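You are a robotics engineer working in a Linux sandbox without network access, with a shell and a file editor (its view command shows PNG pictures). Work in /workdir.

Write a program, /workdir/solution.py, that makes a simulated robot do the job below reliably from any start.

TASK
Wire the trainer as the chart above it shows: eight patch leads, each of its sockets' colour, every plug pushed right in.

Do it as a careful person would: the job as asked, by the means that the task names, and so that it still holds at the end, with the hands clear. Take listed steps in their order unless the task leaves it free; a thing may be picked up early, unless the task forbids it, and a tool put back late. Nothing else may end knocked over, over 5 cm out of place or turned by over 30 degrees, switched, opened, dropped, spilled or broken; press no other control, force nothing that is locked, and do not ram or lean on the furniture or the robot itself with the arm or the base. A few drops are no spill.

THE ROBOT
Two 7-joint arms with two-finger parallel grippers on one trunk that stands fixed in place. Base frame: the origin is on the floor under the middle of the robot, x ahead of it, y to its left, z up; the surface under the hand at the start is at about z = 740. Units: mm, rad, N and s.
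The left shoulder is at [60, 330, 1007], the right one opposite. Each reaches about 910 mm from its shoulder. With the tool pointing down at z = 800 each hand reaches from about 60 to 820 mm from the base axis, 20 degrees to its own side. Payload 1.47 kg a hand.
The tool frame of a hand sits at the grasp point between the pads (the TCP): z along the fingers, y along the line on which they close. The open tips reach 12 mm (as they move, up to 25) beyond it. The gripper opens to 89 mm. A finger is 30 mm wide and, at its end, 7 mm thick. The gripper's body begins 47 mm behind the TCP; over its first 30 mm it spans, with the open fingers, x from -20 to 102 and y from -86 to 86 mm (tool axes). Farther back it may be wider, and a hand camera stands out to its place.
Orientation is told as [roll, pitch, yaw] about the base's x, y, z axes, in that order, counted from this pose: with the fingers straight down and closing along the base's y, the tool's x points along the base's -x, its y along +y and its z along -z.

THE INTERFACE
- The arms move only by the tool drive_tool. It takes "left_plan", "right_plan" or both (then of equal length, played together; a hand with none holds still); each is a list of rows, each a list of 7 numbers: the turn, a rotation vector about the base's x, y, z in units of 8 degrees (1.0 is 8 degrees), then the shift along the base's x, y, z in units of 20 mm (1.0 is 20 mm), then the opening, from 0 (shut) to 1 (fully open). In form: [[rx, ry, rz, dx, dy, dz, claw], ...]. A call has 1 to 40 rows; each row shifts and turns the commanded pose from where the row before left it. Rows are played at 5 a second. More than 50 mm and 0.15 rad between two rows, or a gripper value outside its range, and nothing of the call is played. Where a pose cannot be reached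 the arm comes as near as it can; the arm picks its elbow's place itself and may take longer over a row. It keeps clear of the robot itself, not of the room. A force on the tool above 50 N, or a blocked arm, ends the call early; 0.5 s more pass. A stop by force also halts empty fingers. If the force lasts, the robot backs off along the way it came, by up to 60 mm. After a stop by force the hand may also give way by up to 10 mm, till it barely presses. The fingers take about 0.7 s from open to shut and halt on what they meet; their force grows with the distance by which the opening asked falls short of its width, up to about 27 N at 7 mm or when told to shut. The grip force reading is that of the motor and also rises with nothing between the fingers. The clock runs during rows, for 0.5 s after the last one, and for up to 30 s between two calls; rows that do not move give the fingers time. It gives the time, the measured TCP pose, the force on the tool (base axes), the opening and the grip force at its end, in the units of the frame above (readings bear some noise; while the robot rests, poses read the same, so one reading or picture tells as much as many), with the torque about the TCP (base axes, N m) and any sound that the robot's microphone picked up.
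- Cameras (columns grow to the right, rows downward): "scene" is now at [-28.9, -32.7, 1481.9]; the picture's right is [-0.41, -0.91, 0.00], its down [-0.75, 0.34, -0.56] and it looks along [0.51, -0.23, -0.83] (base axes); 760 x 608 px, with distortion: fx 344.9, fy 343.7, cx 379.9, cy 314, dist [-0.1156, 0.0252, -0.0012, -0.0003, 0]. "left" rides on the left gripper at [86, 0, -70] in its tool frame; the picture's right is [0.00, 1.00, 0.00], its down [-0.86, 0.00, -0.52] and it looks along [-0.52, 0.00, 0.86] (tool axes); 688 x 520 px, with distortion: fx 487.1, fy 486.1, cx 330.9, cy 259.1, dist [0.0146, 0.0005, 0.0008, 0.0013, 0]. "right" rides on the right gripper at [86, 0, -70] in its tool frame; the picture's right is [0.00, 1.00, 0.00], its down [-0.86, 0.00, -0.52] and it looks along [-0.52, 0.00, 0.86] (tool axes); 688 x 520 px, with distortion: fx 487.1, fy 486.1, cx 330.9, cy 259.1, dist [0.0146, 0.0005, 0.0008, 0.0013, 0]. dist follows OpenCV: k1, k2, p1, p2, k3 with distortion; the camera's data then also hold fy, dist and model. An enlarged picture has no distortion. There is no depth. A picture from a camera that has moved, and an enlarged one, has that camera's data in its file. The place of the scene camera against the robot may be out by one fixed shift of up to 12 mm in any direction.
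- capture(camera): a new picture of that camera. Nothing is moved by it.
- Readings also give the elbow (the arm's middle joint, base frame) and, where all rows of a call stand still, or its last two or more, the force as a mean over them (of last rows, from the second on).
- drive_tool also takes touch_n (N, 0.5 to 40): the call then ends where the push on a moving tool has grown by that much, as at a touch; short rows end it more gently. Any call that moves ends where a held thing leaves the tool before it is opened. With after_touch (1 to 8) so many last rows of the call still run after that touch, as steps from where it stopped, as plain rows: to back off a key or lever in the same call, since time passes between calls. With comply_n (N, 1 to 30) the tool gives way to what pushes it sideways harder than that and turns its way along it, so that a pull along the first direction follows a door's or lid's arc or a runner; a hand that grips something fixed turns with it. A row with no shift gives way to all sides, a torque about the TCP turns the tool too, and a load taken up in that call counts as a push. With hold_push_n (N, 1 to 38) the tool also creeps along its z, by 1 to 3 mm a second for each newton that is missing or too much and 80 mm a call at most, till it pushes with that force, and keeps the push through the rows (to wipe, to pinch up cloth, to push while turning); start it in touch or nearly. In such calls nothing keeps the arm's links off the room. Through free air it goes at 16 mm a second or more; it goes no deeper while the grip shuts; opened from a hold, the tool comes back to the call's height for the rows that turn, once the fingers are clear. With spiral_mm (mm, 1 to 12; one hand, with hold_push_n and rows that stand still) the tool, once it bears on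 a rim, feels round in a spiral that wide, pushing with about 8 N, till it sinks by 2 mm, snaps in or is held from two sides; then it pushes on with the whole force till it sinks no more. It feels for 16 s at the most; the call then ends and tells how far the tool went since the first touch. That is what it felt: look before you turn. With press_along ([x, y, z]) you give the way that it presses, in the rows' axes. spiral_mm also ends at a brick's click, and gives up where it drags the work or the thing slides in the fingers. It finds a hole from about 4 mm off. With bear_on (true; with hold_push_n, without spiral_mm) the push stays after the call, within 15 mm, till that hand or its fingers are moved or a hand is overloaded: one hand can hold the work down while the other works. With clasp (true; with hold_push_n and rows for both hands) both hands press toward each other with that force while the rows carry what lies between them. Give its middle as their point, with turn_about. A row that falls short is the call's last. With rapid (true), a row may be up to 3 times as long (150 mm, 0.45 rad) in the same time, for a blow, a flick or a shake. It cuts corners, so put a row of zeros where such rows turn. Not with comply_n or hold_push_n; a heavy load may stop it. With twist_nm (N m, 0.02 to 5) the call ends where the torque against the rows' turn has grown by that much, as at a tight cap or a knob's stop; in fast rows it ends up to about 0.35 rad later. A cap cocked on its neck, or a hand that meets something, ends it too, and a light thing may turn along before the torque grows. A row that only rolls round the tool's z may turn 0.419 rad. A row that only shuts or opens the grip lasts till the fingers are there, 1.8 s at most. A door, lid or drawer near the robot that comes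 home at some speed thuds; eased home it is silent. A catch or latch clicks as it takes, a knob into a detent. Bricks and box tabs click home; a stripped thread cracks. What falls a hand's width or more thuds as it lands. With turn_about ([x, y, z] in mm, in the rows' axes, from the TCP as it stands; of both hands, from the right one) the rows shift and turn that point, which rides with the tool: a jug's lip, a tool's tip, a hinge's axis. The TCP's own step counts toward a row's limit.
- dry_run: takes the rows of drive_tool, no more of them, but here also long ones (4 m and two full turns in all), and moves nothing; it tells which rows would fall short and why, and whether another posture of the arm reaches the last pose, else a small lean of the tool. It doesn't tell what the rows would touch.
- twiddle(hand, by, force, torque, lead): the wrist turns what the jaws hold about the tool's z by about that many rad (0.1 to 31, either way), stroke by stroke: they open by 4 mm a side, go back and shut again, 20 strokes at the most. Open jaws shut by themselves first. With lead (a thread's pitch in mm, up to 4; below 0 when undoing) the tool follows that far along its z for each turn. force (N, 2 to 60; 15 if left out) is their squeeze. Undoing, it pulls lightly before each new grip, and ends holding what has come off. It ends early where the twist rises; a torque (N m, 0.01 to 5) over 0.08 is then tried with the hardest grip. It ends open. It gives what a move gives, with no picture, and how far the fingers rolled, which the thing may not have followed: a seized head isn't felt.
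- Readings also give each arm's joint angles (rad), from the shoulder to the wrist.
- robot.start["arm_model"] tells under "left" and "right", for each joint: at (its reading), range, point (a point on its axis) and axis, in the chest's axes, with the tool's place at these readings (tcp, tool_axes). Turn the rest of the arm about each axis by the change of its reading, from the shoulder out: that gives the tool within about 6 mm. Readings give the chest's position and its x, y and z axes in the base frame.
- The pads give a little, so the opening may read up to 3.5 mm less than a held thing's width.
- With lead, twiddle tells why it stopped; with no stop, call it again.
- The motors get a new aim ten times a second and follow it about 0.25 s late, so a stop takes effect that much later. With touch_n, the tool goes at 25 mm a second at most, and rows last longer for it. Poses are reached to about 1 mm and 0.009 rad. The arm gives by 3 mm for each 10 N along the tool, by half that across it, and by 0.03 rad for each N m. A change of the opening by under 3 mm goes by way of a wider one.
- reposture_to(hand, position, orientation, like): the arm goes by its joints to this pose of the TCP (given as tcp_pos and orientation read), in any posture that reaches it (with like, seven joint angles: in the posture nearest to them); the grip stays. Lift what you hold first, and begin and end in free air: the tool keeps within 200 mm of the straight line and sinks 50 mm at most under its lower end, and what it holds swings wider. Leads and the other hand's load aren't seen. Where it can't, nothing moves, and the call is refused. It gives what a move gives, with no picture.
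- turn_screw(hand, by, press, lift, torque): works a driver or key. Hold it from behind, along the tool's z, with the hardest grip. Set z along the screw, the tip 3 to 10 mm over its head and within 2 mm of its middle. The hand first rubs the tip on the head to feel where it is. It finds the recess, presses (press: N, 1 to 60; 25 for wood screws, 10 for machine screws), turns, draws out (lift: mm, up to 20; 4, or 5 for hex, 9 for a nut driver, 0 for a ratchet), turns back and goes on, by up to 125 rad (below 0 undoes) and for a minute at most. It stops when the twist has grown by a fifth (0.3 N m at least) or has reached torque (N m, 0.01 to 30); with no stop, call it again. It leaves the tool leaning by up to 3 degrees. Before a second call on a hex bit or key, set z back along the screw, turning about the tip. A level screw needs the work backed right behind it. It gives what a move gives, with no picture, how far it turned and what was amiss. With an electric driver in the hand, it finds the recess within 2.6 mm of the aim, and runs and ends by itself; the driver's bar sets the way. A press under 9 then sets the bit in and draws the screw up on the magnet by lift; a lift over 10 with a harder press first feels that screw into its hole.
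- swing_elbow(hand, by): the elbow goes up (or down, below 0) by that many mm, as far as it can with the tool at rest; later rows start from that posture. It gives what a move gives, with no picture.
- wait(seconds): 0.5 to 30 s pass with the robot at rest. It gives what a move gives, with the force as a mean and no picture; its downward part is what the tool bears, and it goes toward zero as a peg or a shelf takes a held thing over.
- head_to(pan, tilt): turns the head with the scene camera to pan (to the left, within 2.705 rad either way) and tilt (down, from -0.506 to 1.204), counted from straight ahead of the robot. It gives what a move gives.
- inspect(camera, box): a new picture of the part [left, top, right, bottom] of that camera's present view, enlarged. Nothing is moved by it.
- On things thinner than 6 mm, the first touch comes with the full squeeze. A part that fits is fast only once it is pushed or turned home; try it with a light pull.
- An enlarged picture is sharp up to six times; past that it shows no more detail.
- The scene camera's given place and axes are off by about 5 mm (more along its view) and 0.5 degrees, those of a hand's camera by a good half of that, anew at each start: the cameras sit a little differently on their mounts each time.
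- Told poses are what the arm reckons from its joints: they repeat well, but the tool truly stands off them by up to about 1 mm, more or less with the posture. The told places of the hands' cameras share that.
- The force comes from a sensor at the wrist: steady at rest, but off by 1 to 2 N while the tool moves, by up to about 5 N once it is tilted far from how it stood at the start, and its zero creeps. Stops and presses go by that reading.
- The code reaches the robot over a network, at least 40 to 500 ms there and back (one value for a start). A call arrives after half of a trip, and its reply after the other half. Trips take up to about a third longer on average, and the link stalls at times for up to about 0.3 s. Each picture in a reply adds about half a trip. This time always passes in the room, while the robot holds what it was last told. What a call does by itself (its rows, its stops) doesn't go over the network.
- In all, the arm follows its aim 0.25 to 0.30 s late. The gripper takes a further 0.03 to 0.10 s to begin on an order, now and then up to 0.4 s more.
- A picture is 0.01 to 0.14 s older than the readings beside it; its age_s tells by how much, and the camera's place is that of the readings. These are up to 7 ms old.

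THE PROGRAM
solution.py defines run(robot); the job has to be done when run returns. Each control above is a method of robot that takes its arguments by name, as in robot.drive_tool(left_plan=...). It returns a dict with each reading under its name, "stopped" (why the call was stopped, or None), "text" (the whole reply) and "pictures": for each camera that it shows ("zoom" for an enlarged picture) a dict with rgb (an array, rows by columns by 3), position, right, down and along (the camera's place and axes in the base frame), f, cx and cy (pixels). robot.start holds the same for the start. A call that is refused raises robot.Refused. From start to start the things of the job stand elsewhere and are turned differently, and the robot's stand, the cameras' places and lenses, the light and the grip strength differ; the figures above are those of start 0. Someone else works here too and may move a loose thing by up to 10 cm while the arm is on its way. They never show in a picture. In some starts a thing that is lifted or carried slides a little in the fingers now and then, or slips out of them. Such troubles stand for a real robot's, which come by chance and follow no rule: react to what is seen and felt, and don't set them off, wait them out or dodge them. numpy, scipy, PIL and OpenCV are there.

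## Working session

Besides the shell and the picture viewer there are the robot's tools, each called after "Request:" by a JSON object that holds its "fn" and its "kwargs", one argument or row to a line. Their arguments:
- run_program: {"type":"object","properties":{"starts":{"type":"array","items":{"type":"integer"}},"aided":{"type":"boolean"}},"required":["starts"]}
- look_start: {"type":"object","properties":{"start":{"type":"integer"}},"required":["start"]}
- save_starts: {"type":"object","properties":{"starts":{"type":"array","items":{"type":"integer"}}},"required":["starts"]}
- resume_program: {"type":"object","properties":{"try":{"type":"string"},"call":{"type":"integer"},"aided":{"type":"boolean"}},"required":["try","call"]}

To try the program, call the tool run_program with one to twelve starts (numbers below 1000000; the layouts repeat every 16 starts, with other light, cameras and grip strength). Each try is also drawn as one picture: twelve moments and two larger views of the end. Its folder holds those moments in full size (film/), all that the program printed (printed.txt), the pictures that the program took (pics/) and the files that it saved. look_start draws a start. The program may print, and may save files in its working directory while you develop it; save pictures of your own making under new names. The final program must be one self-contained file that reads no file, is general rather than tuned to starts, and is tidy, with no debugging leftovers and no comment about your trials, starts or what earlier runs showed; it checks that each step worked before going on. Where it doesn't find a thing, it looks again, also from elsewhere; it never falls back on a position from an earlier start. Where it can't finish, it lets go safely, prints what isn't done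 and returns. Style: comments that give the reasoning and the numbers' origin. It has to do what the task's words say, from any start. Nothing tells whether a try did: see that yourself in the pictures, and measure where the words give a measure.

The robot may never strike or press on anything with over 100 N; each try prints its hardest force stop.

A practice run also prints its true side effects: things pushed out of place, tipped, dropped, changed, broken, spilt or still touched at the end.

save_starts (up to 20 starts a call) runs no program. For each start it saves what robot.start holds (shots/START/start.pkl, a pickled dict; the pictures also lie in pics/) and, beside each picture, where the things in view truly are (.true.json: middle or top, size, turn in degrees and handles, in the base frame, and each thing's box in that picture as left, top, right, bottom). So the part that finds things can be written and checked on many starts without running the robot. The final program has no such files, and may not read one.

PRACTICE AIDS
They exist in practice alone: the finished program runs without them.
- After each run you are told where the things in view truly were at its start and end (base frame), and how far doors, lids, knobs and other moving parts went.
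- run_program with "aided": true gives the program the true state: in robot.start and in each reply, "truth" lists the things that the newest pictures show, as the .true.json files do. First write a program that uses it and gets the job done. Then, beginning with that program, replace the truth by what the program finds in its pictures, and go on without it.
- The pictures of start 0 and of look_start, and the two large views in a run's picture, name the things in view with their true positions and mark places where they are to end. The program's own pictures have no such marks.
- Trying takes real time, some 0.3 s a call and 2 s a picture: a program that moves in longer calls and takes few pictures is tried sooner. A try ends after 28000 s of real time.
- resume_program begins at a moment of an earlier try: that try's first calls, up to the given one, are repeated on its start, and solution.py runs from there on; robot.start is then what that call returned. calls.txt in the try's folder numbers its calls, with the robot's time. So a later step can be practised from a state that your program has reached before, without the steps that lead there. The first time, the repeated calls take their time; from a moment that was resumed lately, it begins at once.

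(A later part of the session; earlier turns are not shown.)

```bash
cd /workdir && cat src/55_plans.py src/50_rig.py
```

```text
# The fingers meet a plug at 60 degrees: steeper, the gripper would touch the trainer's face when
# the plug is in; flatter, the camera would touch the bench when it is picked up.
SLANT = 60.0
GRIP_BEHIND = 19.0      # the fingertip's middle behind the plug's face: 6 mm spare at the socket
OPEN, NARROW = 26.0, 18.5       # openings that fit between a lead's two plugs, and beside another lead
RELEASE = 17.0          # the opening that fits between sockets
CAGE = 14.0             # the opening in which a 13 mm plug lies free but can't turn
HANG = 287.0            # how far a plug is lifted when the lead's other pin leaves the bench
ARC = 26.0              # the cord arcs out of a level plug, and hangs this far behind its tail
READY = 150.0           # the height at which the hand has room to swivel over the bench
HEADINGS = (45, 0, 90)  # of a held plug as its lead is laid, in degrees from the wall
PATIENCE = 12           # setbacks after which a lead is given up
DRAG = 70.0             # a plug dragged by a little more than its length lies in line with the pull

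# How the fingers take a lying plug: at what angle to its pin, how far turned about the upright
# (180: with the camera over the pin), how far behind its face, and how wide open.
Grip = namedtuple("Grip", "slant twist behind opening", defaults=(SLANT, 0, GRIP_BEHIND, OPEN))
USUAL = Grip()


def skew(grip):
    """By how much the closing fingers turn the plug, as they bring it square to themselves."""
    return (grip.twist + 90) % 180 - 90


def squared(grip):
    return grip._replace(twist=grip.twist - skew(grip))


def grasp_pose(plug, bench, grip=USUAL):
    """The tool's pose round a lying plug, with the lowest corner of its pads on the bench."""
    axes = turn(UP, grip.twist) @ hold_frame(plug.pin * [1, 1, 0], UP, grip.slant)
    tip = plug.at(grip.behind)
    tip[2] = bench.origin[2] + PAD_CORNER[0] * abs(axes[2, 0])
    return tip - PAD_CORNER[2] * axes[:, 2], axes


def bite(grip):
    """The length of a plug's body that the pads get between them. Leaning, they reach down to its
    middle only near their lowest corner."""
    lean = np.cos(np.radians(grip.slant))
    toward = np.array([max(-15, 15 - BODY_R / max(abs(lean), 0.01)), 15])
    ends = grip.behind + toward * np.copysign(1, lean) * np.cos(np.radians(grip.twist))
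    return np.ptp(np.clip(ends, 0, BODY_LEN + 3))


def askew(grip):
    """Whether the pads get too short a hold on a plug to bring it square to themselves."""
    return skew(grip) != 0 and bite(grip) < 20


def crowding(plug, grip=USUAL):
    """The square mm of cords, and of other plugs, where the fingers come down and close."""
    if plug.around is None:
        return 0.0, 0.0
    lean, half = np.cos(np.radians(grip.slant)), int(grip.opening / 2 + 8.5)      # a finger is 7 mm thick
    # Counted toward the pads' lowest corner, beyond which a leaning finger overhangs the bench.
    toward, aside = np.meshgrid(np.arange(-15, 16 + 12 * abs(lean)), np.arange(-half, half + 1.0))
    behind = toward * np.copysign(1, lean)
    c, s = np.cos(np.radians(grip.twist)), np.sin(np.radians(grip.twist))
    cells = tuple(np.rint([grip.behind + c * behind + s * aside, c * aside - s * behind]).astype(int) + AROUND)
    # Away from that corner the fingers slope up over a cord that lies flat.
    weight = np.where((15 - toward) * abs(lean) < 5, 1.0, 0.4)
    return float((plug.around[0][cells] * weight).sum()), float(plug.around[1][cells].sum())


def hover_pose(grasp):
    """From here the camera sees the plug ahead of the fingertips."""
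    return grasp[0] + 16 * UP - 80 * grasp[1][:, 2], grasp[1]


def shifted(pose, shift):
    return pose[0] + shift, pose[1]


def camera_room(bench, plug, socket):
    """How far to the side of the cord that arcs out of a socket the camera comes down, when its
    free plug is taken by the usual grip. Pressed down, the arc would shove the plug away."""
    position, axes = grasp_pose(plug, bench)
    fingers, camera = bench.local([position, position + axes @ Arm.CAMERA])[:, 1] - SOCKETS[socket, 1]
    return camera * np.sign(fingers)


def swing(bench, pin, goal):
    """The turn about the upright, in degrees, from one heading of a plug to another. Of two ways
    that are nearly as long it is the one by which the pin points away from the trainer, since by
    the other a plugged cord winds round the fingers."""
    first, last = (np.degrees(np.arctan2(-p @ bench.axes[:, 1], -p @ bench.axes[:, 0])) for p in (pin, goal))
    return last - first if abs(last - first) < 235 else (last - first + 180) % 360 - 180


def moving_poses(bench, plug, grip, place):
    """Lift a plug, carry it over and lower it till it is nearly at its place."""
    lifted = shifted(grasp_pose(plug, bench, grip), 60 * UP - 15 * plug.pin)
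    target = grasp_pose(place, bench, squared(grip))
    over = shifted(target, 60 * UP)
    halfway = (lifted[0] + over[0]) / 2, turn(UP, (swing(bench, plug.pin, place.pin) - skew(grip)) / 2) @ lifted[1]
    return [lifted, halfway, over, shifted(target, 16 * UP)]


def lifting_poses(bench, plug, over):
    """Lift a lead by this plug: straight up at first, since the pin may be next to the trainer's side,
    then to over a point. A plug under the chart's corner is first drawn back from there."""
    grasp, pin = grasp_pose(plug, bench), usual_hold(None).at(-PIN_LEN)
    for back in (15, 45, 75, 105):
        poses = [shifted(grasp, height * UP - back * plug.pin) for height in ((170,) if back == 15 else (35, 170))]
        poses += [hanging_pose(bench, over, plug.pin, HANG + h) for h in (-60, 30)]
        path = line_of_poses(shifted(poses[-3], -60 * UP), poses[-3]) + line_of_poses(*poses[-3:-1]) + poses[-1:]
        if bench.gap(np.array([position + axes @ pin for position, axes in path])).min() > 8:
            return poses
    return None


def hanging_pose(bench, below, pin, height):
    """The tool's pose that holds a plug level along `pin`, with its cord hanging over a point."""
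    return shifted(grasp_pose(Plug(None, below + (ARC + PLUG_LEN) * pin, pin), bench), height * UP)


def laying_poses(bench, free, pin):
    """With the held plug along `pin`: lower the hanging one and drag it till it lies as `free`.
    Held 180 mm high, the cord is just taut 145 mm from the lying plug's tail."""
    touch = free.at(-PIN_LEN - DRAG)
    return [hanging_pose(bench, touch, pin, HANG + 30), hanging_pose(bench, touch, pin, HANG - 10),
            hanging_pose(bench, free.at(PLUG_LEN + 145), pin, 180)]


def lead_line(bench, socket, free):
    """About where a lead with one plug in lies: straight out from its socket, then round to the free plug."""
    root, tail = bench.point([-105, SOCKETS[socket, 1], 0]), free.at(PLUG_LEN)
    corner = bench.point([bench.local(tail)[0] - 10, SOCKETS[socket, 1], 0])
    t = np.linspace(0, 1, 24)[:, None]
    return np.vstack([(1 - t) ** 2 * root + 2 * t * (1 - t) * corner + t ** 2 * tail, free.at(np.arange(34, -16, -8))])


def nearest(points, others):
    """For each point, the distance to the nearest of the others."""
    return np.linalg.norm(points[:, None] - others, axis=2).min(1, initial=np.inf)


def as_held(plug, pose):
    """A plug in the axes of the tool."""
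    return Plug(plug.colour, (plug.face - pose[0]) @ pose[1], plug.pin @ pose[1])


def usual_hold(colour, grip=USUAL):
    """The plug in the tool's axes after a grip. The hand's camera shows it 1.4 mm nearer to the
    fingertips than its measures alone would put it."""
    plug = Plug(colour, (BODY_R - 1.4) * UP, [1, 0, 0])
    return as_held(plug, grasp_pose(plug, Bench(np.zeros(3), 0), squared(grip)))


def slant_of(held):
    return np.degrees(np.arctan2(-held.pin[0], held.pin[2]))


def pin_pose(held, tip, pin, back):
    """The tool's pose that puts the held plug's pin tip at a point, pointing along `pin`."""
    axes = hold_frame(pin, back, slant_of(held))
    return tip - axes @ held.at(-PIN_LEN), axes


class WayIn:
    """How a hand comes to a socket: it leans over the face toward `back`, which is
    `azimuth` degrees from up the slope toward the left."""

    def __init__(self, bench, hand, socket, azimuth):
        self.bench, self.hand, self.socket, self.azimuth = bench, hand, socket, azimuth
        self.hole, self.out = bench.point(SOCKETS[socket]), bench.way(FACE_N)
        self.back = bench.way(turn(FACE_N, azimuth) @ FACE_UP)
        self.aside = np.cross(self.out, self.back)
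        self.plan, self.cost = None, 0.0        # the arm's plan, from the entry in and out again

    def pose(self, held, out, back=0.0, aside=0.0):
        """The tool's pose with the pin's tip so many mm from the socket's mouth."""
        return pin_pose(held, self.hole + out * self.out + back * self.back + aside * self.aside,
                        -self.out, self.back)

    def standoff(self, held, aside=0.0):
        """Here the camera sees the socket past the plug, and bare face behind the plug."""
        return self.pose(held, 25, 42, aside + (0 if self.socket < 8 else -8 * np.sign(self.azimuth)))

    def entry(self):
        """Where the way in begins: above the plugs that are in, and the arcs of their cords."""
        held = usual_hold(None)
        position, axes = self.standoff(held)
        height = self.bench.local(position + axes @ held.at(-PIN_LEN))[2]
        return position + self.bench.way([-40, 0, (192 if self.socket < 8 else 130) - height]), axes

    def ready(self, plug):
        """Before the hand swivels to the entry, it holds its plug level in front of the trainer,
        between the socket and a lying plug."""
        x, y, _ = self.bench.local(plug.at(PLUG_LEN))
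        return self.bench.point([min(x, -150), (2 * SOCKETS[self.socket, 1] + y) / 3, 0])

    def way_out(self, pose):
        """Back along the fingers to where the plug can be seen, then clear of the cords."""
        seen = shifted(pose, -55 * pose[1][:, 2])
        return [seen, shifted(seen, 35 * self.back + 35 * self.out + 45 * UP)]

    def in_and_out(self, held):
        seated = self.pose(held, -PIN_LEN)
        return [self.standoff(held), seated, *self.way_out(seated)]

    def room(self, plugged):
        """How far the opening fingers stay from the plugs in other sockets."""
        if not plugged:
            return np.inf
        heights = np.arange(0, PLUG_LEN + 1, 3.0)
        position, axes = self.pose(usual_hold(None), -PIN_LEN)
        x, y, z = ((self.bench.point(SOCKETS[list(plugged), None] + heights[:, None] * FACE_N) - position) @ axes).T
        # Half the gripper's width along the tool, from pictures: pad, finger, its joint, knuckles.
        half = RELEASE / 2 + np.interp(z, [-47, -30, -20, -16, 7, 9], [42, 20, 20, 13.5, 13.5, 7])
        gaps = np.array([np.abs(x) - np.where(z > -47, 15, 20), np.abs(y) - half, z - PAD_CORNER[2]])
        radius = np.interp(heights, [BODY_LEN, PLUG_LEN], [BODY_R, TAIL_R])[:, None]
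        return (np.linalg.norm(np.maximum(gaps, 0), axis=0) - radius).min()


class Litter:
    """What the newest pictures showed lying on the bench: a map for each colour, and the plugs."""

    CELL = 2.0

    def __init__(self):
        self.corner = np.array([BENCH_FRONT - 30, -660.0])
        x, y = np.meshgrid(np.arange(self.corner[0], BENCH_BACK, self.CELL),
                           np.arange(self.corner[1], -self.corner[1], self.CELL), indexing="ij")
        self.cells = np.stack([x, y, np.full_like(x, 3.0)], -1)
        self.maps = {colour: np.zeros(x.shape, bool) for colour in COLOURS}
        self.plugs = []

    def note(self, view, bench, plugged):
        """Take in a picture. Returns the plugs that it shows."""
        free = 1 - hidden_mask(view, bench, plugged)
        free[[0, -1]] = free[:, [0, -1]] = 0
        plane = bench.point(self.cells)
        seen = (view.sample(free, plane) > 0) & (np.linalg.norm(plane - view.eye, axis=2) < 700)
        for colour, chance in view.colours().items():
            self.maps[colour][seen] = view.sample(chance, plane)[seen] > 0.25
        found = lying_plugs(view, bench, plugged)
        for plug in found:
            plug.around = surroundings(view, plug, found)
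        self.plugs = found + [p for p in self.plugs
                              if not seen[self.index(bench, p.at(np.array([-5, 20, 45])))].all()
                              and all(np.linalg.norm(p.at(15) - q.at(15)) > 12 for q in found)]
        return found

    def index(self, bench, points):
        k = np.rint((bench.local(points)[..., :2] - self.corner) / self.CELL).astype(int)
        return tuple(np.moveaxis(np.clip(k, 0, np.array(self.cells.shape[:2]) - 1), -1, 0))

    def joined(self, bench, plug):
        """The cells that its colour runs on to from a plug, and the other plugs there, nearest first."""
        # Grown by a cell or two, a cord is still in one piece where another one crosses it.
        parts = ndimage.label(ndimage.binary_dilation(self.maps[plug.colour], iterations=2))[0]
        mine = np.isin(parts, parts[self.index(bench, plug.at(np.arange(5, 40, 5)))]) & (parts > 0)
        others = [p for p in self.plugs if p.colour == plug.colour and mine[self.index(bench, p.at(15))]
                  and np.linalg.norm(p.at(15) - plug.at(15)) > 12]
        return mine, sorted(others, key=lambda p: np.linalg.norm(p.face - plug.face))

    def without(self, bench, plug, mates=1):
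        """The litter as it will be once a plug's lead is lifted, with `mates` more plugs on the bench."""
        (cells, others), rest = self.joined(bench, plug), copy.copy(self)
        # More plugs than that mean that another lead touches this one, and can't be told from it.
        if len(others) <= mates:
            rest.maps = {**self.maps, plug.colour: self.maps[plug.colour] & ~cells}
        rest.plugs = [p for p in self.plugs if p not in others[:mates] and not p.matches(plug)]
        return rest

    def add(self, bench, plug):
        """Enter a plug that has been laid down but not yet seen."""
        self.maps[plug.colour][self.index(bench, plug.at(np.arange(-PIN_LEN, 100, self.CELL)))] = True

    def room(self, colours=COLOURS):
        """For each cell, the distance to the nearest lead."""
        return cv2.distanceTransform(1 - np.any([self.maps[c] for c in colours], axis=0).astype(np.uint8),
                                     cv2.DIST_L2, 3).clip(0, 500) * self.CELL


class Setback(Exception):
    """A step didn't work. The job then gets clear, looks again and goes on from what it finds."""


class Plan:
    """Ways for an arm through a line of poses: the postures in which they begin and end, and the
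    cost of the worst posture on each. `pose` is the last pose, `cost` that of the best way."""

    def __init__(self, hand, first, last, costs, pose):
        self.hand, self.first, self.last, self.costs, self.pose = hand, first, last, costs, pose
        self.cost = costs.min(initial=np.inf)

    @classmethod
    def none(cls, hand):
        return cls(hand, np.zeros((0, 7)), np.zeros((0, 7)), np.zeros(0), None)
< truncated lines 294-306 >
...s off
        self.sounds = ""                    # what has been heard since this was last emptied
        self.rng = np.random.default_rng(2)
        self.mounts = {}
        for hand in HANDS:
            picture = self.picture(hand)
            self.mounts[hand] = Mount(picture, self.pose(hand))
            self.mounts[hand].learn(picture, self.width(hand))

    def call(self, name, **args):
        try:
            reply = getattr(self.robot, name)(**args)
        except self.robot.Refused as refusal:
            DEV_log("refused", refusal)  # DEV
            raise Setback("%s was refused: %s" % (name, refusal))
        self.now.update(reply)
        self.sounds += "".join(line for line in reply["text"].splitlines() if line.startswith("heard"))
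        DEV_call(self, name, args, reply)  # DEV
        return reply

    def pose(self, hand):
        return (np.array(self.now[hand + "_tcp_pos"], float),
                Rotation.from_euler("xyz", self.now[hand + "_orientation"]).as_matrix() @ TOOL_DOWN)

    def joints(self, hand):
        return np.array(self.now[hand + "_joint angles"], float)

    def width(self, hand):
        return self.now[hand + "_grip_width"]

    def force(self, hand):
        return np.array(self.now[hand + "_ft_force"], float)

    def picture(self, camera):
        return self.call("capture", camera=camera)["pictures"][camera]

    def look(self, hand):
        picture, mount = self.picture(hand), self.mounts[hand]
        if not mount.known and self.width(hand) > FULL_OPEN - 3:
            mount.learn(picture, self.width(hand))
        return mount.view(picture, self.pose(hand), self.width(hand))

    def zoom(self, box):
        return View(self.call("inspect", camera="scene", box=[int(b) for b in box])["pictures"]["zoom"])

    def drive(self, hand, poses, speed=150.0, opening=None, rest=0, gently=False, **options):
        """Move the tool along straight lines through the poses, at about `speed` mm/s; `gently`, so
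        that a hanging lead doesn't swing. Returns False if the move was stopped."""
        if opening is not None:
            self.claw[hand] = float(np.clip(opening / FULL_OPEN, 0, 1))
        path = [self.aim[hand]]
        for goal in poses:
            path += line_of_poses(path[-1], goal, min(speed / 5, 45), min(speed / 1100 + 0.02, 0.14))
        path = (eased(path) if gently else path) + path[-1:] * rest
        for part in (path[k:k + 41] for k in range(0, len(path) - 1, 40)):
            rows = [[*(Rotation.from_matrix(b[1] @ a[1].T).as_rotvec(degrees=True) / 8).tolist(),
                     *((b[0] - a[0]) / 20).tolist(), self.claw[hand]] for a, b in zip(part, part[1:])]
            reply = self.call("drive_tool", **{hand + "_plan": rows}, **options)
            self.aim[hand] = part[-1]
            if "on the row's line" in reply["text"]:
                # After a touch the commanded pose stays on the way, as far along as the tool got.
                fine = part[:1] + [p for a, b in zip(part, part[1:]) for p in line_of_poses(a, b, 0.2)]
                self.aim[hand] = min(fine, key=lambda p: np.linalg.norm(p[0] - self.pose(hand)[0]))
            elif reply["stopped"] or "now the measured" in reply["text"]:
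                self.aim[hand] = self.pose(hand)
            DEV_err(self, hand)  # DEV
            if reply["stopped"]:
                return False
        return True

    def grip(self, hand, opening):
        self.drive(hand, [], opening=opening, rest=1)

    def reposture(self, hand, q):
        """Go to a posture by the joints. False if the robot refuses."""
        position, axes = self.arms[hand].pose(q)
        try:
            reply = self.call("reposture_to", hand=hand, position=position.tolist(), like=list(map(float, q)),
                              orientation=Rotation.from_matrix(axes @ TOOL_DOWN).as_euler("xyz").tolist())
        except Setback:
            return False
        self.aim[hand] = self.pose(hand) if reply["stopped"] else (position, axes)
        DEV_err(self, hand)  # DEV
        if reply["stopped"]:
            raise Setback("the %s arm was stopped: %s" % (hand, reply["stopped"]))
        return True

    def gaps(self, hand, Q, travelling=False):
        """Clearance of the links and of the hand. A plan for later leaves out an arm that will be
        parked by then, and the cords, between which the fingers have to work."""
        centres, radii = self.arms[OTHER[hand]].bulk(self.joints(OTHER[hand]))
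        if travelling:
            centres, radii = np.vstack([centres, self.cords[:, :3]]), np.r_[radii, self.cords[:, 3]]
        return self.arms[hand].clearance(Q, self.bench, (centres, radii) if travelling or OTHER[hand] in self.parked else None)

    def posture_cost(self, hand, Q, hand_gap):
        links, tool = self.gaps(hand, Q)
        cost = self.arms[hand].strain(Q) + np.clip(40 - links, 0, None) / 15
        return np.where((links > 8) & (tool > hand_gap), cost, np.inf)

    def plan(self, hand, poses, hand_gap=2.0, keep=20):
        """The ways in which an arm can carry its tool along straight lines through the poses."""
        Q = self.arms[hand].postures(poses[0], self.joints(hand))
        costs, chosen = self.posture_cost(hand, Q, hand_gap) if len(Q) else np.zeros(0), []
        for k in np.argsort(costs):
            if np.isfinite(costs[k]) and all(np.abs(Q[k] - Q[j]).max() > 0.3 for j in chosen):
                chosen.append(k)
        chosen = chosen[:keep]
        return self.extend(Plan(hand, Q[chosen], Q[chosen], costs[chosen], poses[0]), poses[1:], hand_gap)

    def extend(self, plan, poses, hand_gap=2.0):
        """The ways of a plan that get on through further poses."""
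        for pose in poses:
            if not len(plan.costs):
                break
            steps, good = self.arms[plan.hand].follow(plan.last, line_of_poses(plan.pose, pose, 35, 0.2))
            along = self.posture_cost(plan.hand, steps.reshape(-1, 7), hand_gap).reshape(steps.shape[:2])
            costs = np.maximum(plan.costs, along.max(0))
            good &= np.isfinite(costs)
            plan = Plan(plan.hand, plan.first[good], steps[-1][good], costs[good], pose)
        return plan

    def swivel_costs(self, starts, plan, anchor):
        """What it costs to go from each of some postures to each beginning of a plan by turning all
        joints evenly, with a plug in hand whose cord ends at `anchor`. The tool must keep near the
        straight way and turn little more than it has to, else the cord winds round the fingers."""
        share, shape = np.linspace(0, 1, 9)[:, None], (len(starts), len(plan.first), 9)
        Q = starts[:, None, None] + (plan.first - starts[:, None])[:, :, None] * share
        tcp, axes = (v.reshape(shape + v.shape[1:]) for v in self.arms[plan.hand].chain(Q.reshape(-1, 7))[:2])

        def angles(A, B):
            return np.arccos(np.clip(((A * B).sum((-2, -1)) - 1) / 2, -1, 1))

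        held = usual_hold(None)
        stray = np.linalg.norm(tcp - tcp[:, :, :1] * (1 - share) - tcp[:, :, -1:] * share, axis=3).max(2)
        detour = angles(axes[:, :, 1:], axes[:, :, :-1]).sum(2) - angles(axes[:, :, 0], axes[:, :, -1])
        stretch = np.linalg.norm(tcp + axes @ held.at(PLUG_LEN) - anchor, axis=3).max(2)
        height = self.bench.gap(tcp + axes @ held.at(-PIN_LEN)).min(2)
        costs = (stray / 80) ** 2 + (detour / 0.6) ** 2 + np.clip(stretch - 230, 0, None) / 10 + np.clip(65 - height, 0, None) / 6
        costs[(costs > 12) | (stretch > CORD_LEN - 5) | (axes[..., 2, 2].max(2) > 0.2)] = np.inf
        near = np.isfinite(costs)
        if near.any():
            links, tool = self.gaps(plan.hand, Q[near].reshape(-1, 7))
            costs[near] += np.where(((links > 8) & (tool > 12)).reshape(-1, 9).all(1), 0, np.inf)
        return costs + plan.costs

    def link(self, plan, following, anchor):
        """The ways of a plan from whose end the arm can swivel on into another plan."""
        if max(plan.cost, following.cost) == np.inf:
            return Plan.none(plan.hand)
        costs = np.maximum(plan.costs, self.swivel_costs(plan.last, following, anchor).min(1))
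        good = np.isfinite(costs)
        return Plan(plan.hand, plan.first[good], plan.last[good], costs[good], following.pose)

    def swivel(self, plan, anchor):
        """Turn the hand, with a plug in it, to the beginning of a plan."""
        hand = plan.hand
        for _ in range(8):
            costs = self.swivel_costs(self.joints(hand)[None], plan, anchor)[0]
            goal = plan.first[costs.argmin()]
            DEV_log("swivel", round(costs.min(), 1), round(plan.costs[costs.argmin()], 1), self.joints(hand), goal)  # DEV
            if costs.min() == np.inf:
                break
            share = self.approach(hand, goal)
            if share == 1 and np.abs(self.joints(hand) - goal).max() < 0.6:
                return
            # Where reposture_to won't go, the tool is driven over the first third of the way.
            if not share and not self.drive(hand, [self.arms[hand].pose(q) for q in np.linspace(self.joints(hand), goal, 10)[1:4]]):
                break
        raise Setback("the %s hand can't be turned with the lead in it" % hand)

    def effort(self, hand, Q):
        """A cost for the way from the present posture: the big joints count most."""
        return np.linalg.norm((Q - self.joints(hand)) * [1, 1, 0.8, 0.8, 0.5, 0.5, 0.35], axis=-1)

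    def route(self, hand, stops):
        """Postures to pass on the way to the last of `stops`, each reached by turning all joints evenly:
        these stops if that way is clear, else others. None if no way is found."""
        arm, start, goal = self.arms[hand], self.joints(hand), stops[-1]
        ends = np.array([start, goal])
        end_gaps, end_places = np.array(self.gaps(hand, ends, True)), arm.chain(ends)[0]

        def clear(A, B):
            n = int(np.abs(B - A).max() / 0.12) + 3
            Q = (A + (B - A) * np.linspace(0, 1, n)[:, None, None]).reshape(-1, 7)
            # The links keep 15 mm clear and the hand 35, except near ends that are closer than that.
            away = np.linalg.norm(arm.chain(Q)[0][:, None] - end_places, axis=2)
            needed = np.minimum([[15], [35]], (end_gaps[:, None] - 3 + np.maximum(away - 30, 0) / 6).min(2))
            return (np.array(self.gaps(hand, Q, True)) > needed).all(0).reshape(n, -1).all(0)

        if clear(start[None], goal[None])[0]:
            return [goal]
        if clear(np.array([start] + stops[:-1]), np.array(stops)).all():
            return stops
        for spread in (0.2, 0.35, 0.6, 0.6, 1.0, 1.0):
            # Postures strewn about the straight way; one, or two in turn, are tried as a detour.
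            share = self.rng.uniform(0.1, 0.9, (400, 1))
            via = np.clip(start + (goal - start) * share + self.rng.normal(size=(400, 7)) * spread,
                          arm.limits[:, 0] + 0.15, arm.limits[:, 1] - 0.15)
            via = via[clear(via, via)]
            via = via[np.argsort(np.linalg.norm(via - start, axis=1) + np.linalg.norm(via - goal, axis=1))[:60]]
            if not len(via):
                continue
            first, last = clear(start[None], via), clear(via, goal[None])
            if (first & last).any():
                return [via[(first & last).argmax()], goal]
            pairs = np.array([(a, b) for a in via[first][:10] for b in via[last][:10]])
            if len(pairs):
                linked = clear(pairs[:, 0], pairs[:, 1])
                if linked.any():
                    return [*pairs[linked.argmax()], goal]
        return None

    def travel(self, hand, goals, costs):
        """Go through free air to the best of these postures that has a way to it. False if none has.
        The arm may end a move in another posture than it was asked to, so the rest of the way is
        checked anew after each."""
        for k in np.argsort(costs + 0.7 * self.effort(hand, goals))[:4]:
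            stops = [goals[k]]
            for _ in range(10):
                stops = self.route(hand, stops)
                share = stops and self.approach(hand, stops[0])
                if share == 1 and len(stops) == 1 and np.abs(self.joints(hand) - goals[k]).max() < 0.6:
                    return True
                if not share or share == 1 and len(stops) == 1:
                    break
                stops = stops[int(share):]
        return False

    def approach(self, hand, q):
        """Go all the way to a posture, else half or a quarter of it. Returns that share, or 0.
        reposture_to strays from an even turn of the joints where that takes the tool 200 mm off
        the straight line or 50 mm under it."""
        start = self.joints(hand)
        if np.abs(q - start).max() < 0.02:
            return 1
        for share in (1, 0.5, 0.25):
            end = start + share * (q - start)
            path = self.arms[hand].chain(np.linspace(start, end, 11))[0]
            stray = np.linalg.norm(path - np.linspace(path[0], path[-1], 11), axis=1).max()
            if stray < 170 and path[:, 2].min() > path[[0, -1], 2].min() - 40 and self.reposture(hand, end):
                return share
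        return 0

    def reach(self, hand, options):
        """Travel to the best of [(pose, cost)] in free air."""
        goals, costs = np.zeros((0, 7)), np.zeros(0)
        for pose, extra in sorted(options, key=lambda o: o[1]):
            if len(goals) and (costs + 0.7 * self.effort(hand, goals)).min() < extra + 0.7:
                break
            plan = self.plan(hand, [pose], 30, keep=5)
            if len(plan.costs):
                clear = np.minimum(*self.gaps(hand, plan.first, True)) > 8
                goals, costs = np.vstack([goals, plan.first[clear]]), np.r_[costs, plan.costs[clear] + extra]
        return self.travel(hand, goals, costs)

    def look_at(self, hand, target, distance, tilts=(15, 30, 45), swing=20):
        """A picture of a point from above, tilted toward the wall by one of `tilts`, or None."""
        mount, options = self.mounts[hand], []
        for tilt, turned in itertools.product(tilts, (0, -swing, swing, -2 * swing, 2 * swing)):
            way = turn(UP, turned) @ self.bench.way([1, 0, 0])
            along = np.sin(np.radians(tilt)) * way - np.cos(np.radians(tilt)) * UP
            right = np.cross(UP, way)
            axes = np.column_stack([right, np.cross(along, right), along]) @ mount.axes.T
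            options.append(((target - along * distance - axes @ mount.eye, axes),
                            abs(tilt - tilts[0]) / 20 + abs(turned) / 25))
        if not self.reach(hand, options):
            return None
        # Wide open, the fingers leave the middle of the picture free.
        if self.claw[hand] < 1:
            self.grip(hand, FULL_OPEN)
        view = self.look(hand)
        self.grip(hand, OPEN)
        return view
```

```bash
cd /workdir && cat src/45_plugs.py src/20_arm.py
```

```text
class Plug:
    """A plug: its colour, the middle of its body's front face and the way its pin points."""

    def __init__(self, colour, face, pin, outline=1.0):
        self.colour, self.face, self.pin = colour, np.array(face, float), unit(pin)
        self.outline = outline      # share of its outline that the picture showed clearly
        self.around = None          # maps of the cords and the other plugs that lie beside it

    def at(self, behind):
        return self.face - np.multiply.outer(behind, self.pin)

    def matches(self, other, within=12.0):
        """Whether two sightings are of the same plug. Neighbours lie at least 13 mm apart."""
        return (self.colour == other.colour and self.pin @ other.pin > 0.9
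                and np.linalg.norm(self.at(15) - other.at(15)) < within)

    def turned(self, degrees, behind):
        """The plug swung round on the bench, about a point of its axis."""
        pin = turn(UP, degrees) @ self.pin
        return Plug(self.colour, self.at(behind) + behind * pin, pin)

    def rims(self):
        """Points on the rims of body and cone; the plug's outline is their hull."""
        t = np.linspace(0, 2 * np.pi, 20, endpoint=False)[:, None]
        side = unit(np.cross(self.pin, [0.01, 0.02, 1]))
        ring = np.cos(t) * side + np.sin(t) * np.cross(side, self.pin)
        return np.vstack([self.at(0) + BODY_R * ring, self.at(BODY_LEN) + BODY_R * ring,
                          self.at(PLUG_LEN) + TAIL_R * ring])


def seated_plug(bench, socket, colour=None):
    return Plug(colour, bench.point(SOCKETS[socket]), bench.way(-FACE_N))


def coloured(view, plug, colours):
    """The share of a plug's body that has one of these colours in a picture. Its front half is left
    out, since a socket's ring would show there."""
    side = unit(np.cross(plug.pin, plug.face - view.eye))
    points = plug.at(np.arange(18.0, BODY_LEN, 2))[:, None] + np.arange(-4, 5, 2)[:, None] * side
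    return view.sample(np.max([view.colours()[c] for c in colours], axis=0), points).mean()


def fit_plug(view, place, x, spread, reaches=(3.5, 2.0, 1.5)):
    """Fit the outline of the plug place(x) to its colour's edges. x is held to its first value
    within `spread`; `reaches` (mm) is how far edges are sought in each round. Returns x and the plug."""
    first = x = np.array(x, float)
    plug = place(x)
    chance = view.colours()[plug.colour]
    scale = view.K[0, 0] / ((plug.at(15) - view.eye) @ view.axes[:, 2])      # pixels to the mm
    for reach in reaches:
        uv = view.project(place(x).rims())
        hull = cv2.convexHull(uv.astype(np.float32), returnPoints=False)[:, 0]
        sides = uv[np.roll(hull, -1)] - uv[hull]
        ends = np.r_[0, np.cumsum(np.linalg.norm(sides, axis=1))]
        along = (np.arange(80) + 0.5) / 80 * ends[-1]
        k = np.searchsorted(ends, along) - 1
        share = ((along - ends[k]) / (ends[k + 1] - ends[k]))[:, None]

        def outline(x):
            uv = view.project(place(x).rims())
            return uv[hull[k]] * (1 - share) + uv[np.roll(hull, -1)[k]] * share

        spots = outline(x)
        normal = unit(sides[k][:, ::-1] * [1, -1])
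        normal *= np.sign(((spots - spots.mean(0)) * normal).sum(1))[:, None]
        t = np.linspace(-1, 1, 29) * max(reach * scale, 3.0)
        profile = cv2.remap(chance, *(spots[:, None] + t[:, None] * normal[:, None]).astype(np.float32)
                            .transpose(2, 0, 1), cv2.INTER_LINEAR)
        # Only stretches with the colour inside and none outside count: the cord, or another
        # plug of the same colour, spoils the rest.
        clean = (profile[:, :3].min(1) > 0.55) & (profile[:, -3:].max(1) < 0.35)
        edge = t[0] + (t[1] - t[0]) * (np.clip(2 * profile - 0.5, 0, 1).sum(1) - 0.5)
        found = spots + edge[:, None] * normal

        def misfit(v):
            # The last unknown widens the outline all round, as blur does to a patch of colour.
            off = (((outline(v[:-1]) - found) * normal).sum(1) + v[-1]) / max(0.4 * scale, 0.7)
            return np.r_[off * clean, (v[:-1] - first) / spread, v[-1] / 0.5]

        fit = least_squares(misfit, np.r_[x, 0], loss="soft_l1", max_nfev=12)
        x = fit.x[:-1]
    plug = place(x)
    plug.outline = (clean & (np.abs(fit.fun[:80]) < 2)).mean()
    return x, plug


def hull_mask(view, solids):
    """The pixels covered by convex solids, each given by its corners."""
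    mask = np.zeros(view.rgb.shape[:2], np.uint8)
    for corners in solids:
        corners = corners[(corners - view.eye) @ view.axes[:, 2] > 5]
        if len(corners) > 2:
            cv2.fillConvexPoly(mask, cv2.convexHull(view.project(corners).astype(np.int32)), 1)
    return mask


def hidden_mask(view, bench, plugged):
    """Where a picture doesn't show the bench top: trainer, plugs in it, chart and own fingers."""
    profile = [(BOX_FRONT, 0), (BOX_FRONT, 23), (68, BOX_TOP), (BOX_BACK, BOX_TOP), (BOX_BACK, 0)]
    solids = [bench.point([(x, y, z) for x, z in profile for y in np.linspace(-BOX_SIDE, BOX_SIDE, 9)]),
              bench.point([CHART_FOOT + u * CHART_UP + [0, y, 0] for u in np.linspace(0, 330, 9)
                           for y in np.linspace(-CHART_SIDE, CHART_SIDE, 9)])]
    solids += [seated_plug(bench, s).rims() for s in plugged]
    return hull_mask(view, solids + view.fingers)


class Flat:
    """A picture laid out flat on a plane at some height over the bench, in squares of 1 mm."""

    ANGLES = np.radians(np.arange(0, 360, 7.5))
    MARGIN = 45

    def __init__(self, view, bench, plugged, height):
        x, y = np.meshgrid(np.arange(BENCH_FRONT - 40, BENCH_BACK, 1.0), np.arange(-650, 650, 1.0), indexing="ij")
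        self.points = bench.point(np.stack([x, y, np.full_like(x, height)], -1))
        self.uv = view.project(self.points).astype(np.float32)
        self.free = 1 - hidden_mask(view, bench, plugged)

    def of(self, image):
        return cv2.remap(image * self.free, self.uv[..., 0], self.uv[..., 1], cv2.INTER_LINEAR)

    def match(self, flat, cells, parts):
        """Score a pattern at these cells, for each of the ANGLES. Its parts are (points, weight), with
        points given as mm behind the cell and mm to the side."""
        points = np.array([p for part, _ in parts for p in part], float)
        weights = np.concatenate([[w / len(part)] * len(part) for part, w in parts])
        ways = np.column_stack([np.cos(self.ANGLES), np.sin(self.ANGLES)])[:, None]
        offsets = np.rint(-points[:, :1] * ways + points[:, 1:] * ways[..., ::-1] * [-1, 1]).astype(int) + self.MARGIN
        flat = np.pad(flat, self.MARGIN)
        return np.array([flat[cells[:, :1] + o[:, 0], cells[:, 1:] + o[:, 1]] @ weights for o in offsets])


def lying_plugs(view, bench, plugged, colours=COLOURS):
    """The plugs that lie on the bench in a picture."""
    plane, plugs = Flat(view, bench, plugged, BODY_R), []
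    # A plug seen from above, from the middle of its body: body and cone, and round about it.
    # What differs between its two ends tells which way it points.
    body = [(a, s) for a in range(-14, 15, 4) for s in (-4, 0, 4)]
    rear = [(a, s) for a in (18, 21) for s in (-2, 2)] + [(a, 0) for a in (24, 27, 30)]
    beside = [(a, s) for a in range(-13, 15, 5) for s in (-11, 11)]
    bare = [(-22, s) for s in (-4, 0, 4)] + [(-25, 0), (-28, 0)] + [(a, s) for a in (25, 29) for s in (-7, 7)]
    for colour in colours:
        flat = plane.of(view.colours()[colour])
        thick = cv2.blur(flat, (7, 7)) > 0.7        # a cord alone is too thin for this
        cells = np.argwhere(thick[::2, ::2]) * 2
        if not 0 < len(cells) < 20000:
            continue
        score = plane.match(flat, cells, ((body, 0.7), (rear, 0.3), (beside, -0.3), (bare, -0.3)))
        best, taken = score.max(0), []
        for k in np.argsort(-best):
            if best[k] < 0.6:
                break
            middle = plane.points[tuple(cells[k])]
            if any(np.linalg.norm(p.at(np.arange(-4, 44, 3.0)) - middle, axis=1).min() < 9.5 for p in taken):
                continue

            def place(v):
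                pin = bench.way([np.cos(v[2]), np.sin(v[2]), 0])
                return Plug(colour, middle + [v[0], v[1], 0] + pin * BODY_LEN / 2, pin)

            taken.append(fit_plug(view, place, [0, 0, plane.ANGLES[score[:, k].argmax()]], [3, 3, 0.15])[1])
        # One that hangs over the edge may look much like one that lies beyond it.
        plugs += [p for p in taken if p.outline > 0.4 and bench.local(p.at(BODY_LEN))[0] > BENCH_FRONT]
    return plugs


def bare_cords(view, bench, plugged, colour, near):
    """Straight stretches of cord with room for a finger on each side, the nearest to a point first.
    Each is given as a plug whose face is the stretch's middle."""
    plane, found = Flat(view, bench, plugged, CORD_R), []
    own, every = plane.of(view.colours()[colour]), plane.of(np.max(list(view.colours().values()), axis=0))
    x, y, _ = np.moveaxis(bench.local(plane.points), -1, 0)
    # The loops of finished leads hang over the bench up to 70 mm from the trainer.
    cells = np.argwhere((own > 0.5) & (x > BENCH_FRONT + 8) & ((x < BOX_FRONT - 70) | (np.abs(y) > BOX_SIDE + 25))
                        & (np.linalg.norm(plane.points - near, axis=2) < 220))
    if not len(cells):
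        return found
    line = plane.match(own, cells, [([(a, 0) for a in range(-12, 13, 2)], 1.0)])
    sides = plane.match(every, cells, [([(a, side * s) for a in range(-16, 17, 4) for s in (6, 9, 12, 15, 18)
                                         for side in (-1, 1)], 1.0)])
    score = np.where(line > 0.5, line - 8 * sides, -np.inf)
    points = plane.points[tuple(cells.T)]
    for k in np.argsort(np.linalg.norm(points - near, axis=1) / 60 - score.max(0)):
        if score[:, k].max() > 0 and all(np.linalg.norm(points[k] - p.face) > 20 for p in found):
            angle = plane.ANGLES[score[:, k].argmax()]
            found.append(Plug(colour, points[k], bench.way([np.cos(angle), np.sin(angle), 0])))
    return found


def surroundings(view, plug, others):
    """Two maps in squares of 1 mm, with a lying plug's face in the middle: of everything that the
    picture shows of leads beside it, and of what among that stands as high as a plug."""
    own = cv2.dilate(hull_mask(view, [plug.rims()]), np.ones((3, 3), np.uint8),
                     iterations=int(np.ceil(1.5 * view.K[0, 0] / np.linalg.norm(plug.face - view.eye))))
    other = np.max([chance * (1 - own) if colour == plug.colour else chance
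                    for colour, chance in view.colours().items()], axis=0)
    steps = np.arange(-AROUND, AROUND + 1.0)
    points = plug.at(steps)[:, None] + steps[:, None] * np.cross(UP, plug.pin)
    leads = view.sample(other, points - 2 * UP)
    # Even two cords side by side are under 7 mm wide. Pins have no colour, and are added.
    high = cv2.morphologyEx((leads > 0.5).astype(np.uint8), cv2.MORPH_OPEN, cv2.getStructuringElement(cv2.MORPH_ELLIPSE, (7, 7)))
    for pin in (p.at(np.arange(-PIN_LEN, 0, 2)) for p in others if p is not plug):
        high |= np.linalg.norm(points[:, :, None] - pin, axis=3).min(2) < 2.5
    return leads, high


def tied_to(view, plug, others):
    """For each of the other plugs, whether its colour runs on to it from a plug in the picture."""
    if not others:
        return []
    # Grown by about 4 mm, a cord is still in one piece where another one crosses it.
    grow = int(4 * view.K[0, 0] / np.linalg.norm(plug.face - view.eye)) * 2 + 1
    parts = ndimage.label(cv2.dilate((view.colours()[plug.colour] > 0.4).astype(np.uint8), np.ones((grow, grow))))[0]
    labels = [set(parts[hull_mask(view, [p.rims()]) > 0]) - {0} for p in [plug] + others]
    return [int(bool(labels[0] & own)) for own in labels[1:]]


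def gripped_plug(view, pose, likely):
    """How a plug sits in the fingers (tool axes), or None if it can't be made out. `likely` gives
    its place along its own axis, which the camera can't tell, as it sees the plug nearly end-on.

    Two arcs show on the hand's side: the rim of the body's face, as the first sharp edge beyond the
    body, and the end of the tail, which is lighter than the cone below it."""
    back, side = np.cross(likely.pin, [0, 1, 0]), np.array([0, 1.0, 0])
    image = cv2.GaussianBlur(view.rgb.astype(np.float32), (0, 0), 0.8)
    shifts, asides, t = np.arange(-10, 10, 0.1), np.arange(-1.5, 1.6, 0.25), np.linspace(-0.9, 0.9, 15)[:, None]

    def arcs(behind, radius):
        points = (likely.at(behind) + radius * (np.cos(t) * back + np.sin(t) * side)
                  + shifts[:, None, None, None] * back + asides[:, None, None] * side)
        return view.sample(image, pose[0] + points.reshape(len(shifts), -1, 3) @ pose[1].T).reshape(points.shape)

    def step(values, reach):
        return np.roll(values, -reach, 0) - np.roll(values, reach, 0)

    rim = np.percentile(np.linalg.norm(step(arcs(0, BODY_R), 4), axis=3), 35, axis=2)[5:-5].max(1)
    # The plug is seldom more than 3 mm off its usual place; an edge further off is more often a shadow.
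    likelier = rim * np.exp(-(shifts[5:-5] / 5) ** 2)
    peaks = np.flatnonzero((rim == ndimage.maximum_filter1d(rim, 15)) & (likelier > max(18, 0.3 * likelier.max())))
    if not len(peaks):
        return None
    front = shifts[5 + peaks[0]]
    light = np.log(arcs(PLUG_LEN, TAIL_R).max(3) + 10).mean(2)
    # Taking off the broad change leaves the sharp one, without the shading of the cone.
    end = (step(light, 9) / 3 - step(light, 3))[10:-10].max(1)
    end *= np.exp(-((shifts[10:-10] + 0.5 * front) / 7) ** 2)
    rear = shifts[10 + end.argmax()] if end.max() > 0.02 else 0.0
    DEV_log("gripped", "front %.1f (%.0f) rear %.1f (%.3f)" % (front, rim[peaks[0]], rear, end.max()))  # DEV
    face = likely.face + front * back
    return Plug(likely.colour, face, face - likely.at(PLUG_LEN) - rear * back)



def plug_at_hand(view, likely):
    """A lying plug that is between the fingers or near them, about where `likely` is. None if it can't be
    made out. It is seen from behind and in their shadow, so its edges are poor; instead each way it may lie
    is scored by the colour at points just inside its outline, less that at points just outside."""
    def ring(behind, radius, angles):
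        return [(behind - 20, radius * np.sin(a), radius * np.cos(a)) for a in np.radians(angles)]

    inside = ring(5, 4, (-60, 0, 60)) + ring(15, 5, (-90, 90)) + ring(29, 5.2, (-110, -90, 90, 110)) + ring(36, 3.2, (-120, -90, 90, 120))
    outside = ring(0, 8, (-60, 0, 60)) + ring(15, 8, (-90, 90)) + ring(31, 7.2, (-140, -120, 120, 140)) + ring(38, 5, (-130, -110, 110, 130))
    tries = np.array(list(itertools.product(range(-40, 31, 2), range(-10, 11), range(-24, 25, 6))))      # ahead, aside, degrees
    across, chance = np.cross(UP, likely.pin), colour_maps(view.rgb, 0.02)[likely.colour]
    pins = Rotation.from_euler("z", tries[:, 2:], degrees=True).apply(likely.pin)
    middles = likely.at(20 - tries[:, 0]) + tries[:, 1:2] * across
    frames = np.stack([-pins, np.cross(UP, pins), np.broadcast_to(UP, pins.shape)], 1)
    within, without = (view.sample(chance, middles[:, None] + np.array(points) @ frames).mean(1) for points in (inside, outside))
    score = within - without - np.abs(tries) @ [0.002, 0.004, 0.002]
    ahead, aside, degrees = np.average(tries, 0, np.exp((score - score.max()) / 0.02))
    DEV["score"] = score.max(), (ahead, aside, degrees)  # DEV
    DEV_log("at hand %.1f %.1f %.0f score %.2f" % (ahead, aside, degrees, score.max()))  # DEV
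    found = Plug(likely.colour, likely.at(-ahead) + aside * across, likely.pin).turned(degrees, 20)
    return found if score.max() > 0.55 else None


class Arm:
    """Kinematics of one arm from robot.start["arm_model"], with spheres for its bulk.

    drive_tool solves the joints locally and stalls at a joint's end, so postures are chosen here."""

    # Spheres: (index of the joint that carries it, offset from that joint's point with all joints
    # at zero, radius). The radii are generous guesses from the scene camera's view of the arm.
    LINK_BALLS = [(1, (0, 0, 110), 68), (1, (0, 0, 200), 62), (3, (0, 0, 0), 100),
                  (3, (-77, 0, 95), 68), (3, (-77, 0, 180), 55), (3, (-77, 0, 260), 62),
                  (4, (0, 0, 0), 80), (5, (-76, 0, 0), 58), (5, (-76, 0, 60), 48)]
    CAMERA = (86, 0, -72)
    # Spheres in the tool frame: flange, body, cable box, knuckles, camera and its bracket, fingers.
    HAND_BALLS = [((0, 0, -140), 42), ((0, 22, -100), 38), ((0, -22, -100), 38),
                  ((0, 50, -125), 25), ((0, -50, -125), 25), ((0, 30, -55), 22), ((0, -30, -55), 22),
                  (CAMERA, 22), ((60, 0, -105), 16), ((0, 0, -15), 20), ((0, 0, 10), 10)]

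    def __init__(self, start, hand):
        model, chest = start["arm_model"][hand], np.array(start["chest position"], float)
        self.hand = hand
        self.limits = np.array(model["range"], float)
        # Beyond these the wrist folds into the forearm, and the forearm into the upper arm.
        self.limits[5, 1] = min(self.limits[5, 1], 2.45)
        self.limits[3, 1] = min(self.limits[3, 1], 3.0)
        self._set(np.array(model["point"]) + chest, unit(model["axis"]), np.array(model["tcp"]) + chest,
                  Rotation.from_matrix(np.array(model["tool_axes"]).T).as_matrix())
        tcp, axes, points, joint_axes, _ = self.chain(-np.array([model["at"]], float))
        self._set(points[0], joint_axes[0], tcp[0], axes[0])
        self.shoulder = self.points[0]
        self.radii = np.array([b[2] for b in self.LINK_BALLS] + [b[1] for b in self.HAND_BALLS], float)
        self.rng = np.random.default_rng(1)

    def _set(self, points, axes, tcp, tool):
        self.points, self.axes, self.tcp, self.tool = points, axes, tcp, tool
        self.skew = [np.cross(np.eye(3), a) for a in axes]

    def chain(self, Q):
        """For postures Q (n x 7): TCP, tool axes, joint points, joint axes and link rotations."""
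        R, t = np.broadcast_to(np.eye(3), (len(Q), 3, 3)), np.zeros((len(Q), 3))
        points, axes, links = [], [], []
        sin, cos = np.sin(Q), np.cos(Q)
        for i, K in enumerate(self.skew):
            p = R @ self.points[i] + t
            points.append(p)
            axes.append(R @ self.axes[i])
            R = R @ (np.eye(3) + sin[:, i, None, None] * K + (1 - cos[:, i, None, None]) * (K @ K))
            t = p - R @ self.points[i]
            links.append(R)
        return R @ self.tcp + t, R @ self.tool, np.stack(points, 1), np.stack(axes, 1), links

    def pose(self, q):
        tcp, axes = self.chain(np.array([q], float))[:2]
        return tcp[0], axes[0]

    def balls(self, Q):
        tcp, axes, points, _, links = self.chain(Q)
        return np.stack([points[:, j] + links[j] @ np.array(o, float) for j, o, _ in self.LINK_BALLS]
                        + [tcp + axes @ np.array(o, float) for o, _ in self.HAND_BALLS], 1)

    @staticmethod
    def _jacobian(tcp, points, axes):
        # Lengths count in units of 300 mm, so that they weigh about as much as radians.
        return np.concatenate([np.cross(axes, tcp[:, None] - points) / 300, axes], 2).transpose(0, 2, 1)

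    def solve(self, pose, Q, rounds=40):
        """Damped least squares from each posture of Q. Returns the postures and which arrived."""
        Q = np.array(Q, float)
        low, high = self.limits[:, 0] + 0.06, self.limits[:, 1] - 0.06
        for _ in range(rounds + 1):
            tcp, R, points, axes, _ = self.chain(Q)
            miss = np.hstack([(pose[0] - tcp) / 300,
                              Rotation.from_matrix(pose[1] @ R.transpose(0, 2, 1)).as_rotvec()])
            size = np.linalg.norm(miss, axis=1, keepdims=True)
            if size.max() < 5e-4:
                break
            J = self._jacobian(tcp, points, axes)
            # A joint near its end is moved less, and the spare freedom is used to lead it away.
            near = np.clip(1 - (high - Q) / 0.4, 0, 1) - np.clip(1 - (Q - low) / 0.4, 0, 1)
            away = -0.25 * near * np.abs(near) * np.minimum(1, 8 * size)
            W = J * (1.02 - np.abs(near) ** 2)[:, None]
            want = miss * np.minimum(1, 0.5 / (size + 1e-9)) - (J @ away[..., None])[..., 0]
            dual = np.linalg.solve(W @ J.transpose(0, 2, 1) + 4e-4 * np.eye(6), want[..., None])
            step = away + (W.transpose(0, 2, 1) @ dual)[..., 0]
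            Q = np.clip(Q + step / np.maximum(1, np.abs(step).max(1, keepdims=True) / 0.6), low, high)
        return Q, size[:, 0] < 2e-3

    def postures(self, pose, near=None, count=72):
        """A spread of postures that reach the pose."""
        if np.linalg.norm(pose[0] - 247 * pose[1][:, 2] - self.shoulder) > 725:
            return np.zeros((0, 7))     # the wrist, 247 mm behind the TCP, is out of reach
        seeds = self.rng.uniform([-2.6, -1.2, -2.6, 1.0, -3, -1.3, -3], [2.6, 1.2, 2.6, 2.5, 3, 1.9, 3], (count, 7))
        if near is not None:
            seeds[:count // 3] = near + self.rng.normal(size=(count // 3, 7)) * 0.45
            seeds[0] = near
        Q, ok = self.solve(pose, np.clip(seeds, *self.limits.T))
        return Q[ok]

    def follow(self, Q, poses):
        """Carry postures along a line of poses. Returns all steps (poses x n x 7) and which got through."""
        steps, good = [], np.ones(len(Q), bool)
        for pose in poses:
            nxt, ok = self.solve(pose, Q, 8)
            good &= ok & (np.abs(nxt - Q).max(1) < 0.45)
            Q = nxt
            steps.append(Q)
        return np.array(steps), good

    def strain(self, Q):
        """A cost that grows near the ends of the joints and near singular postures."""
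        tcp, _, points, axes, _ = self.chain(Q)
        weakest = np.linalg.svd(self._jacobian(tcp, points, axes), compute_uv=False)[:, -1]
        room = np.minimum(Q - self.limits[:, 0], self.limits[:, 1] - Q)
        return (6 * (np.clip(1 - room / 0.45, 0, 1) ** 2).sum(1)
                + 8 * np.clip(1 - weakest / 0.25, 0, 1) ** 2)

    def clearance(self, Q, bench, other=None):
        """Per posture: how far the links, and how far the hand, stay from the room and the robot."""
        B, r, n = self.balls(Q), self.radii, len(self.LINK_BALLS)
        gap = bench.gap(B) if bench is not None else B[..., 2] - 900
        # The mast of the head stands at x = -100; the arm's own column is under its shoulder.
        gap = np.minimum(gap, np.hypot(B[..., 0] + 100, B[..., 1]) - np.where(B[..., 2] > 1350, 130, 60))
        column = B[:, 3:] - self.shoulder
        column[..., 2] = np.maximum(column[..., 2], 0)
        gap[:, 3:] = np.minimum(gap[:, 3:], np.linalg.norm(column, axis=2) - 85)
        upper = np.linalg.norm(B[:, 6:, None] - B[:, None, :3], axis=3) - r[:3]
        gap[:, 6:] = np.minimum(gap[:, 6:], upper.min(2))
        fore = np.linalg.norm(B[:, n:, None] - B[:, None, 3:6], axis=3) - r[3:6]
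        gap[:, n:] = np.minimum(gap[:, n:], fore.min(2) + 10)
        if other is not None:       # the robot itself halts its arms about 45 mm apart by these spheres
            gap = np.minimum(gap, (np.linalg.norm(B[:, :, None] - other[0], axis=3) - other[1]).min(2) - 50)
        gap -= r
        return gap[:, :n].min(1), gap[:, n:].min(1)

    def bulk(self, q):
        """Centres and radii of the whole arm at a posture, as an obstacle for the other one."""
        column = self.shoulder + np.outer([0, -120, -240], UP)
        return np.vstack([self.balls(np.array([q], float))[0], column]), np.r_[self.radii, 105, 70, 70]
```

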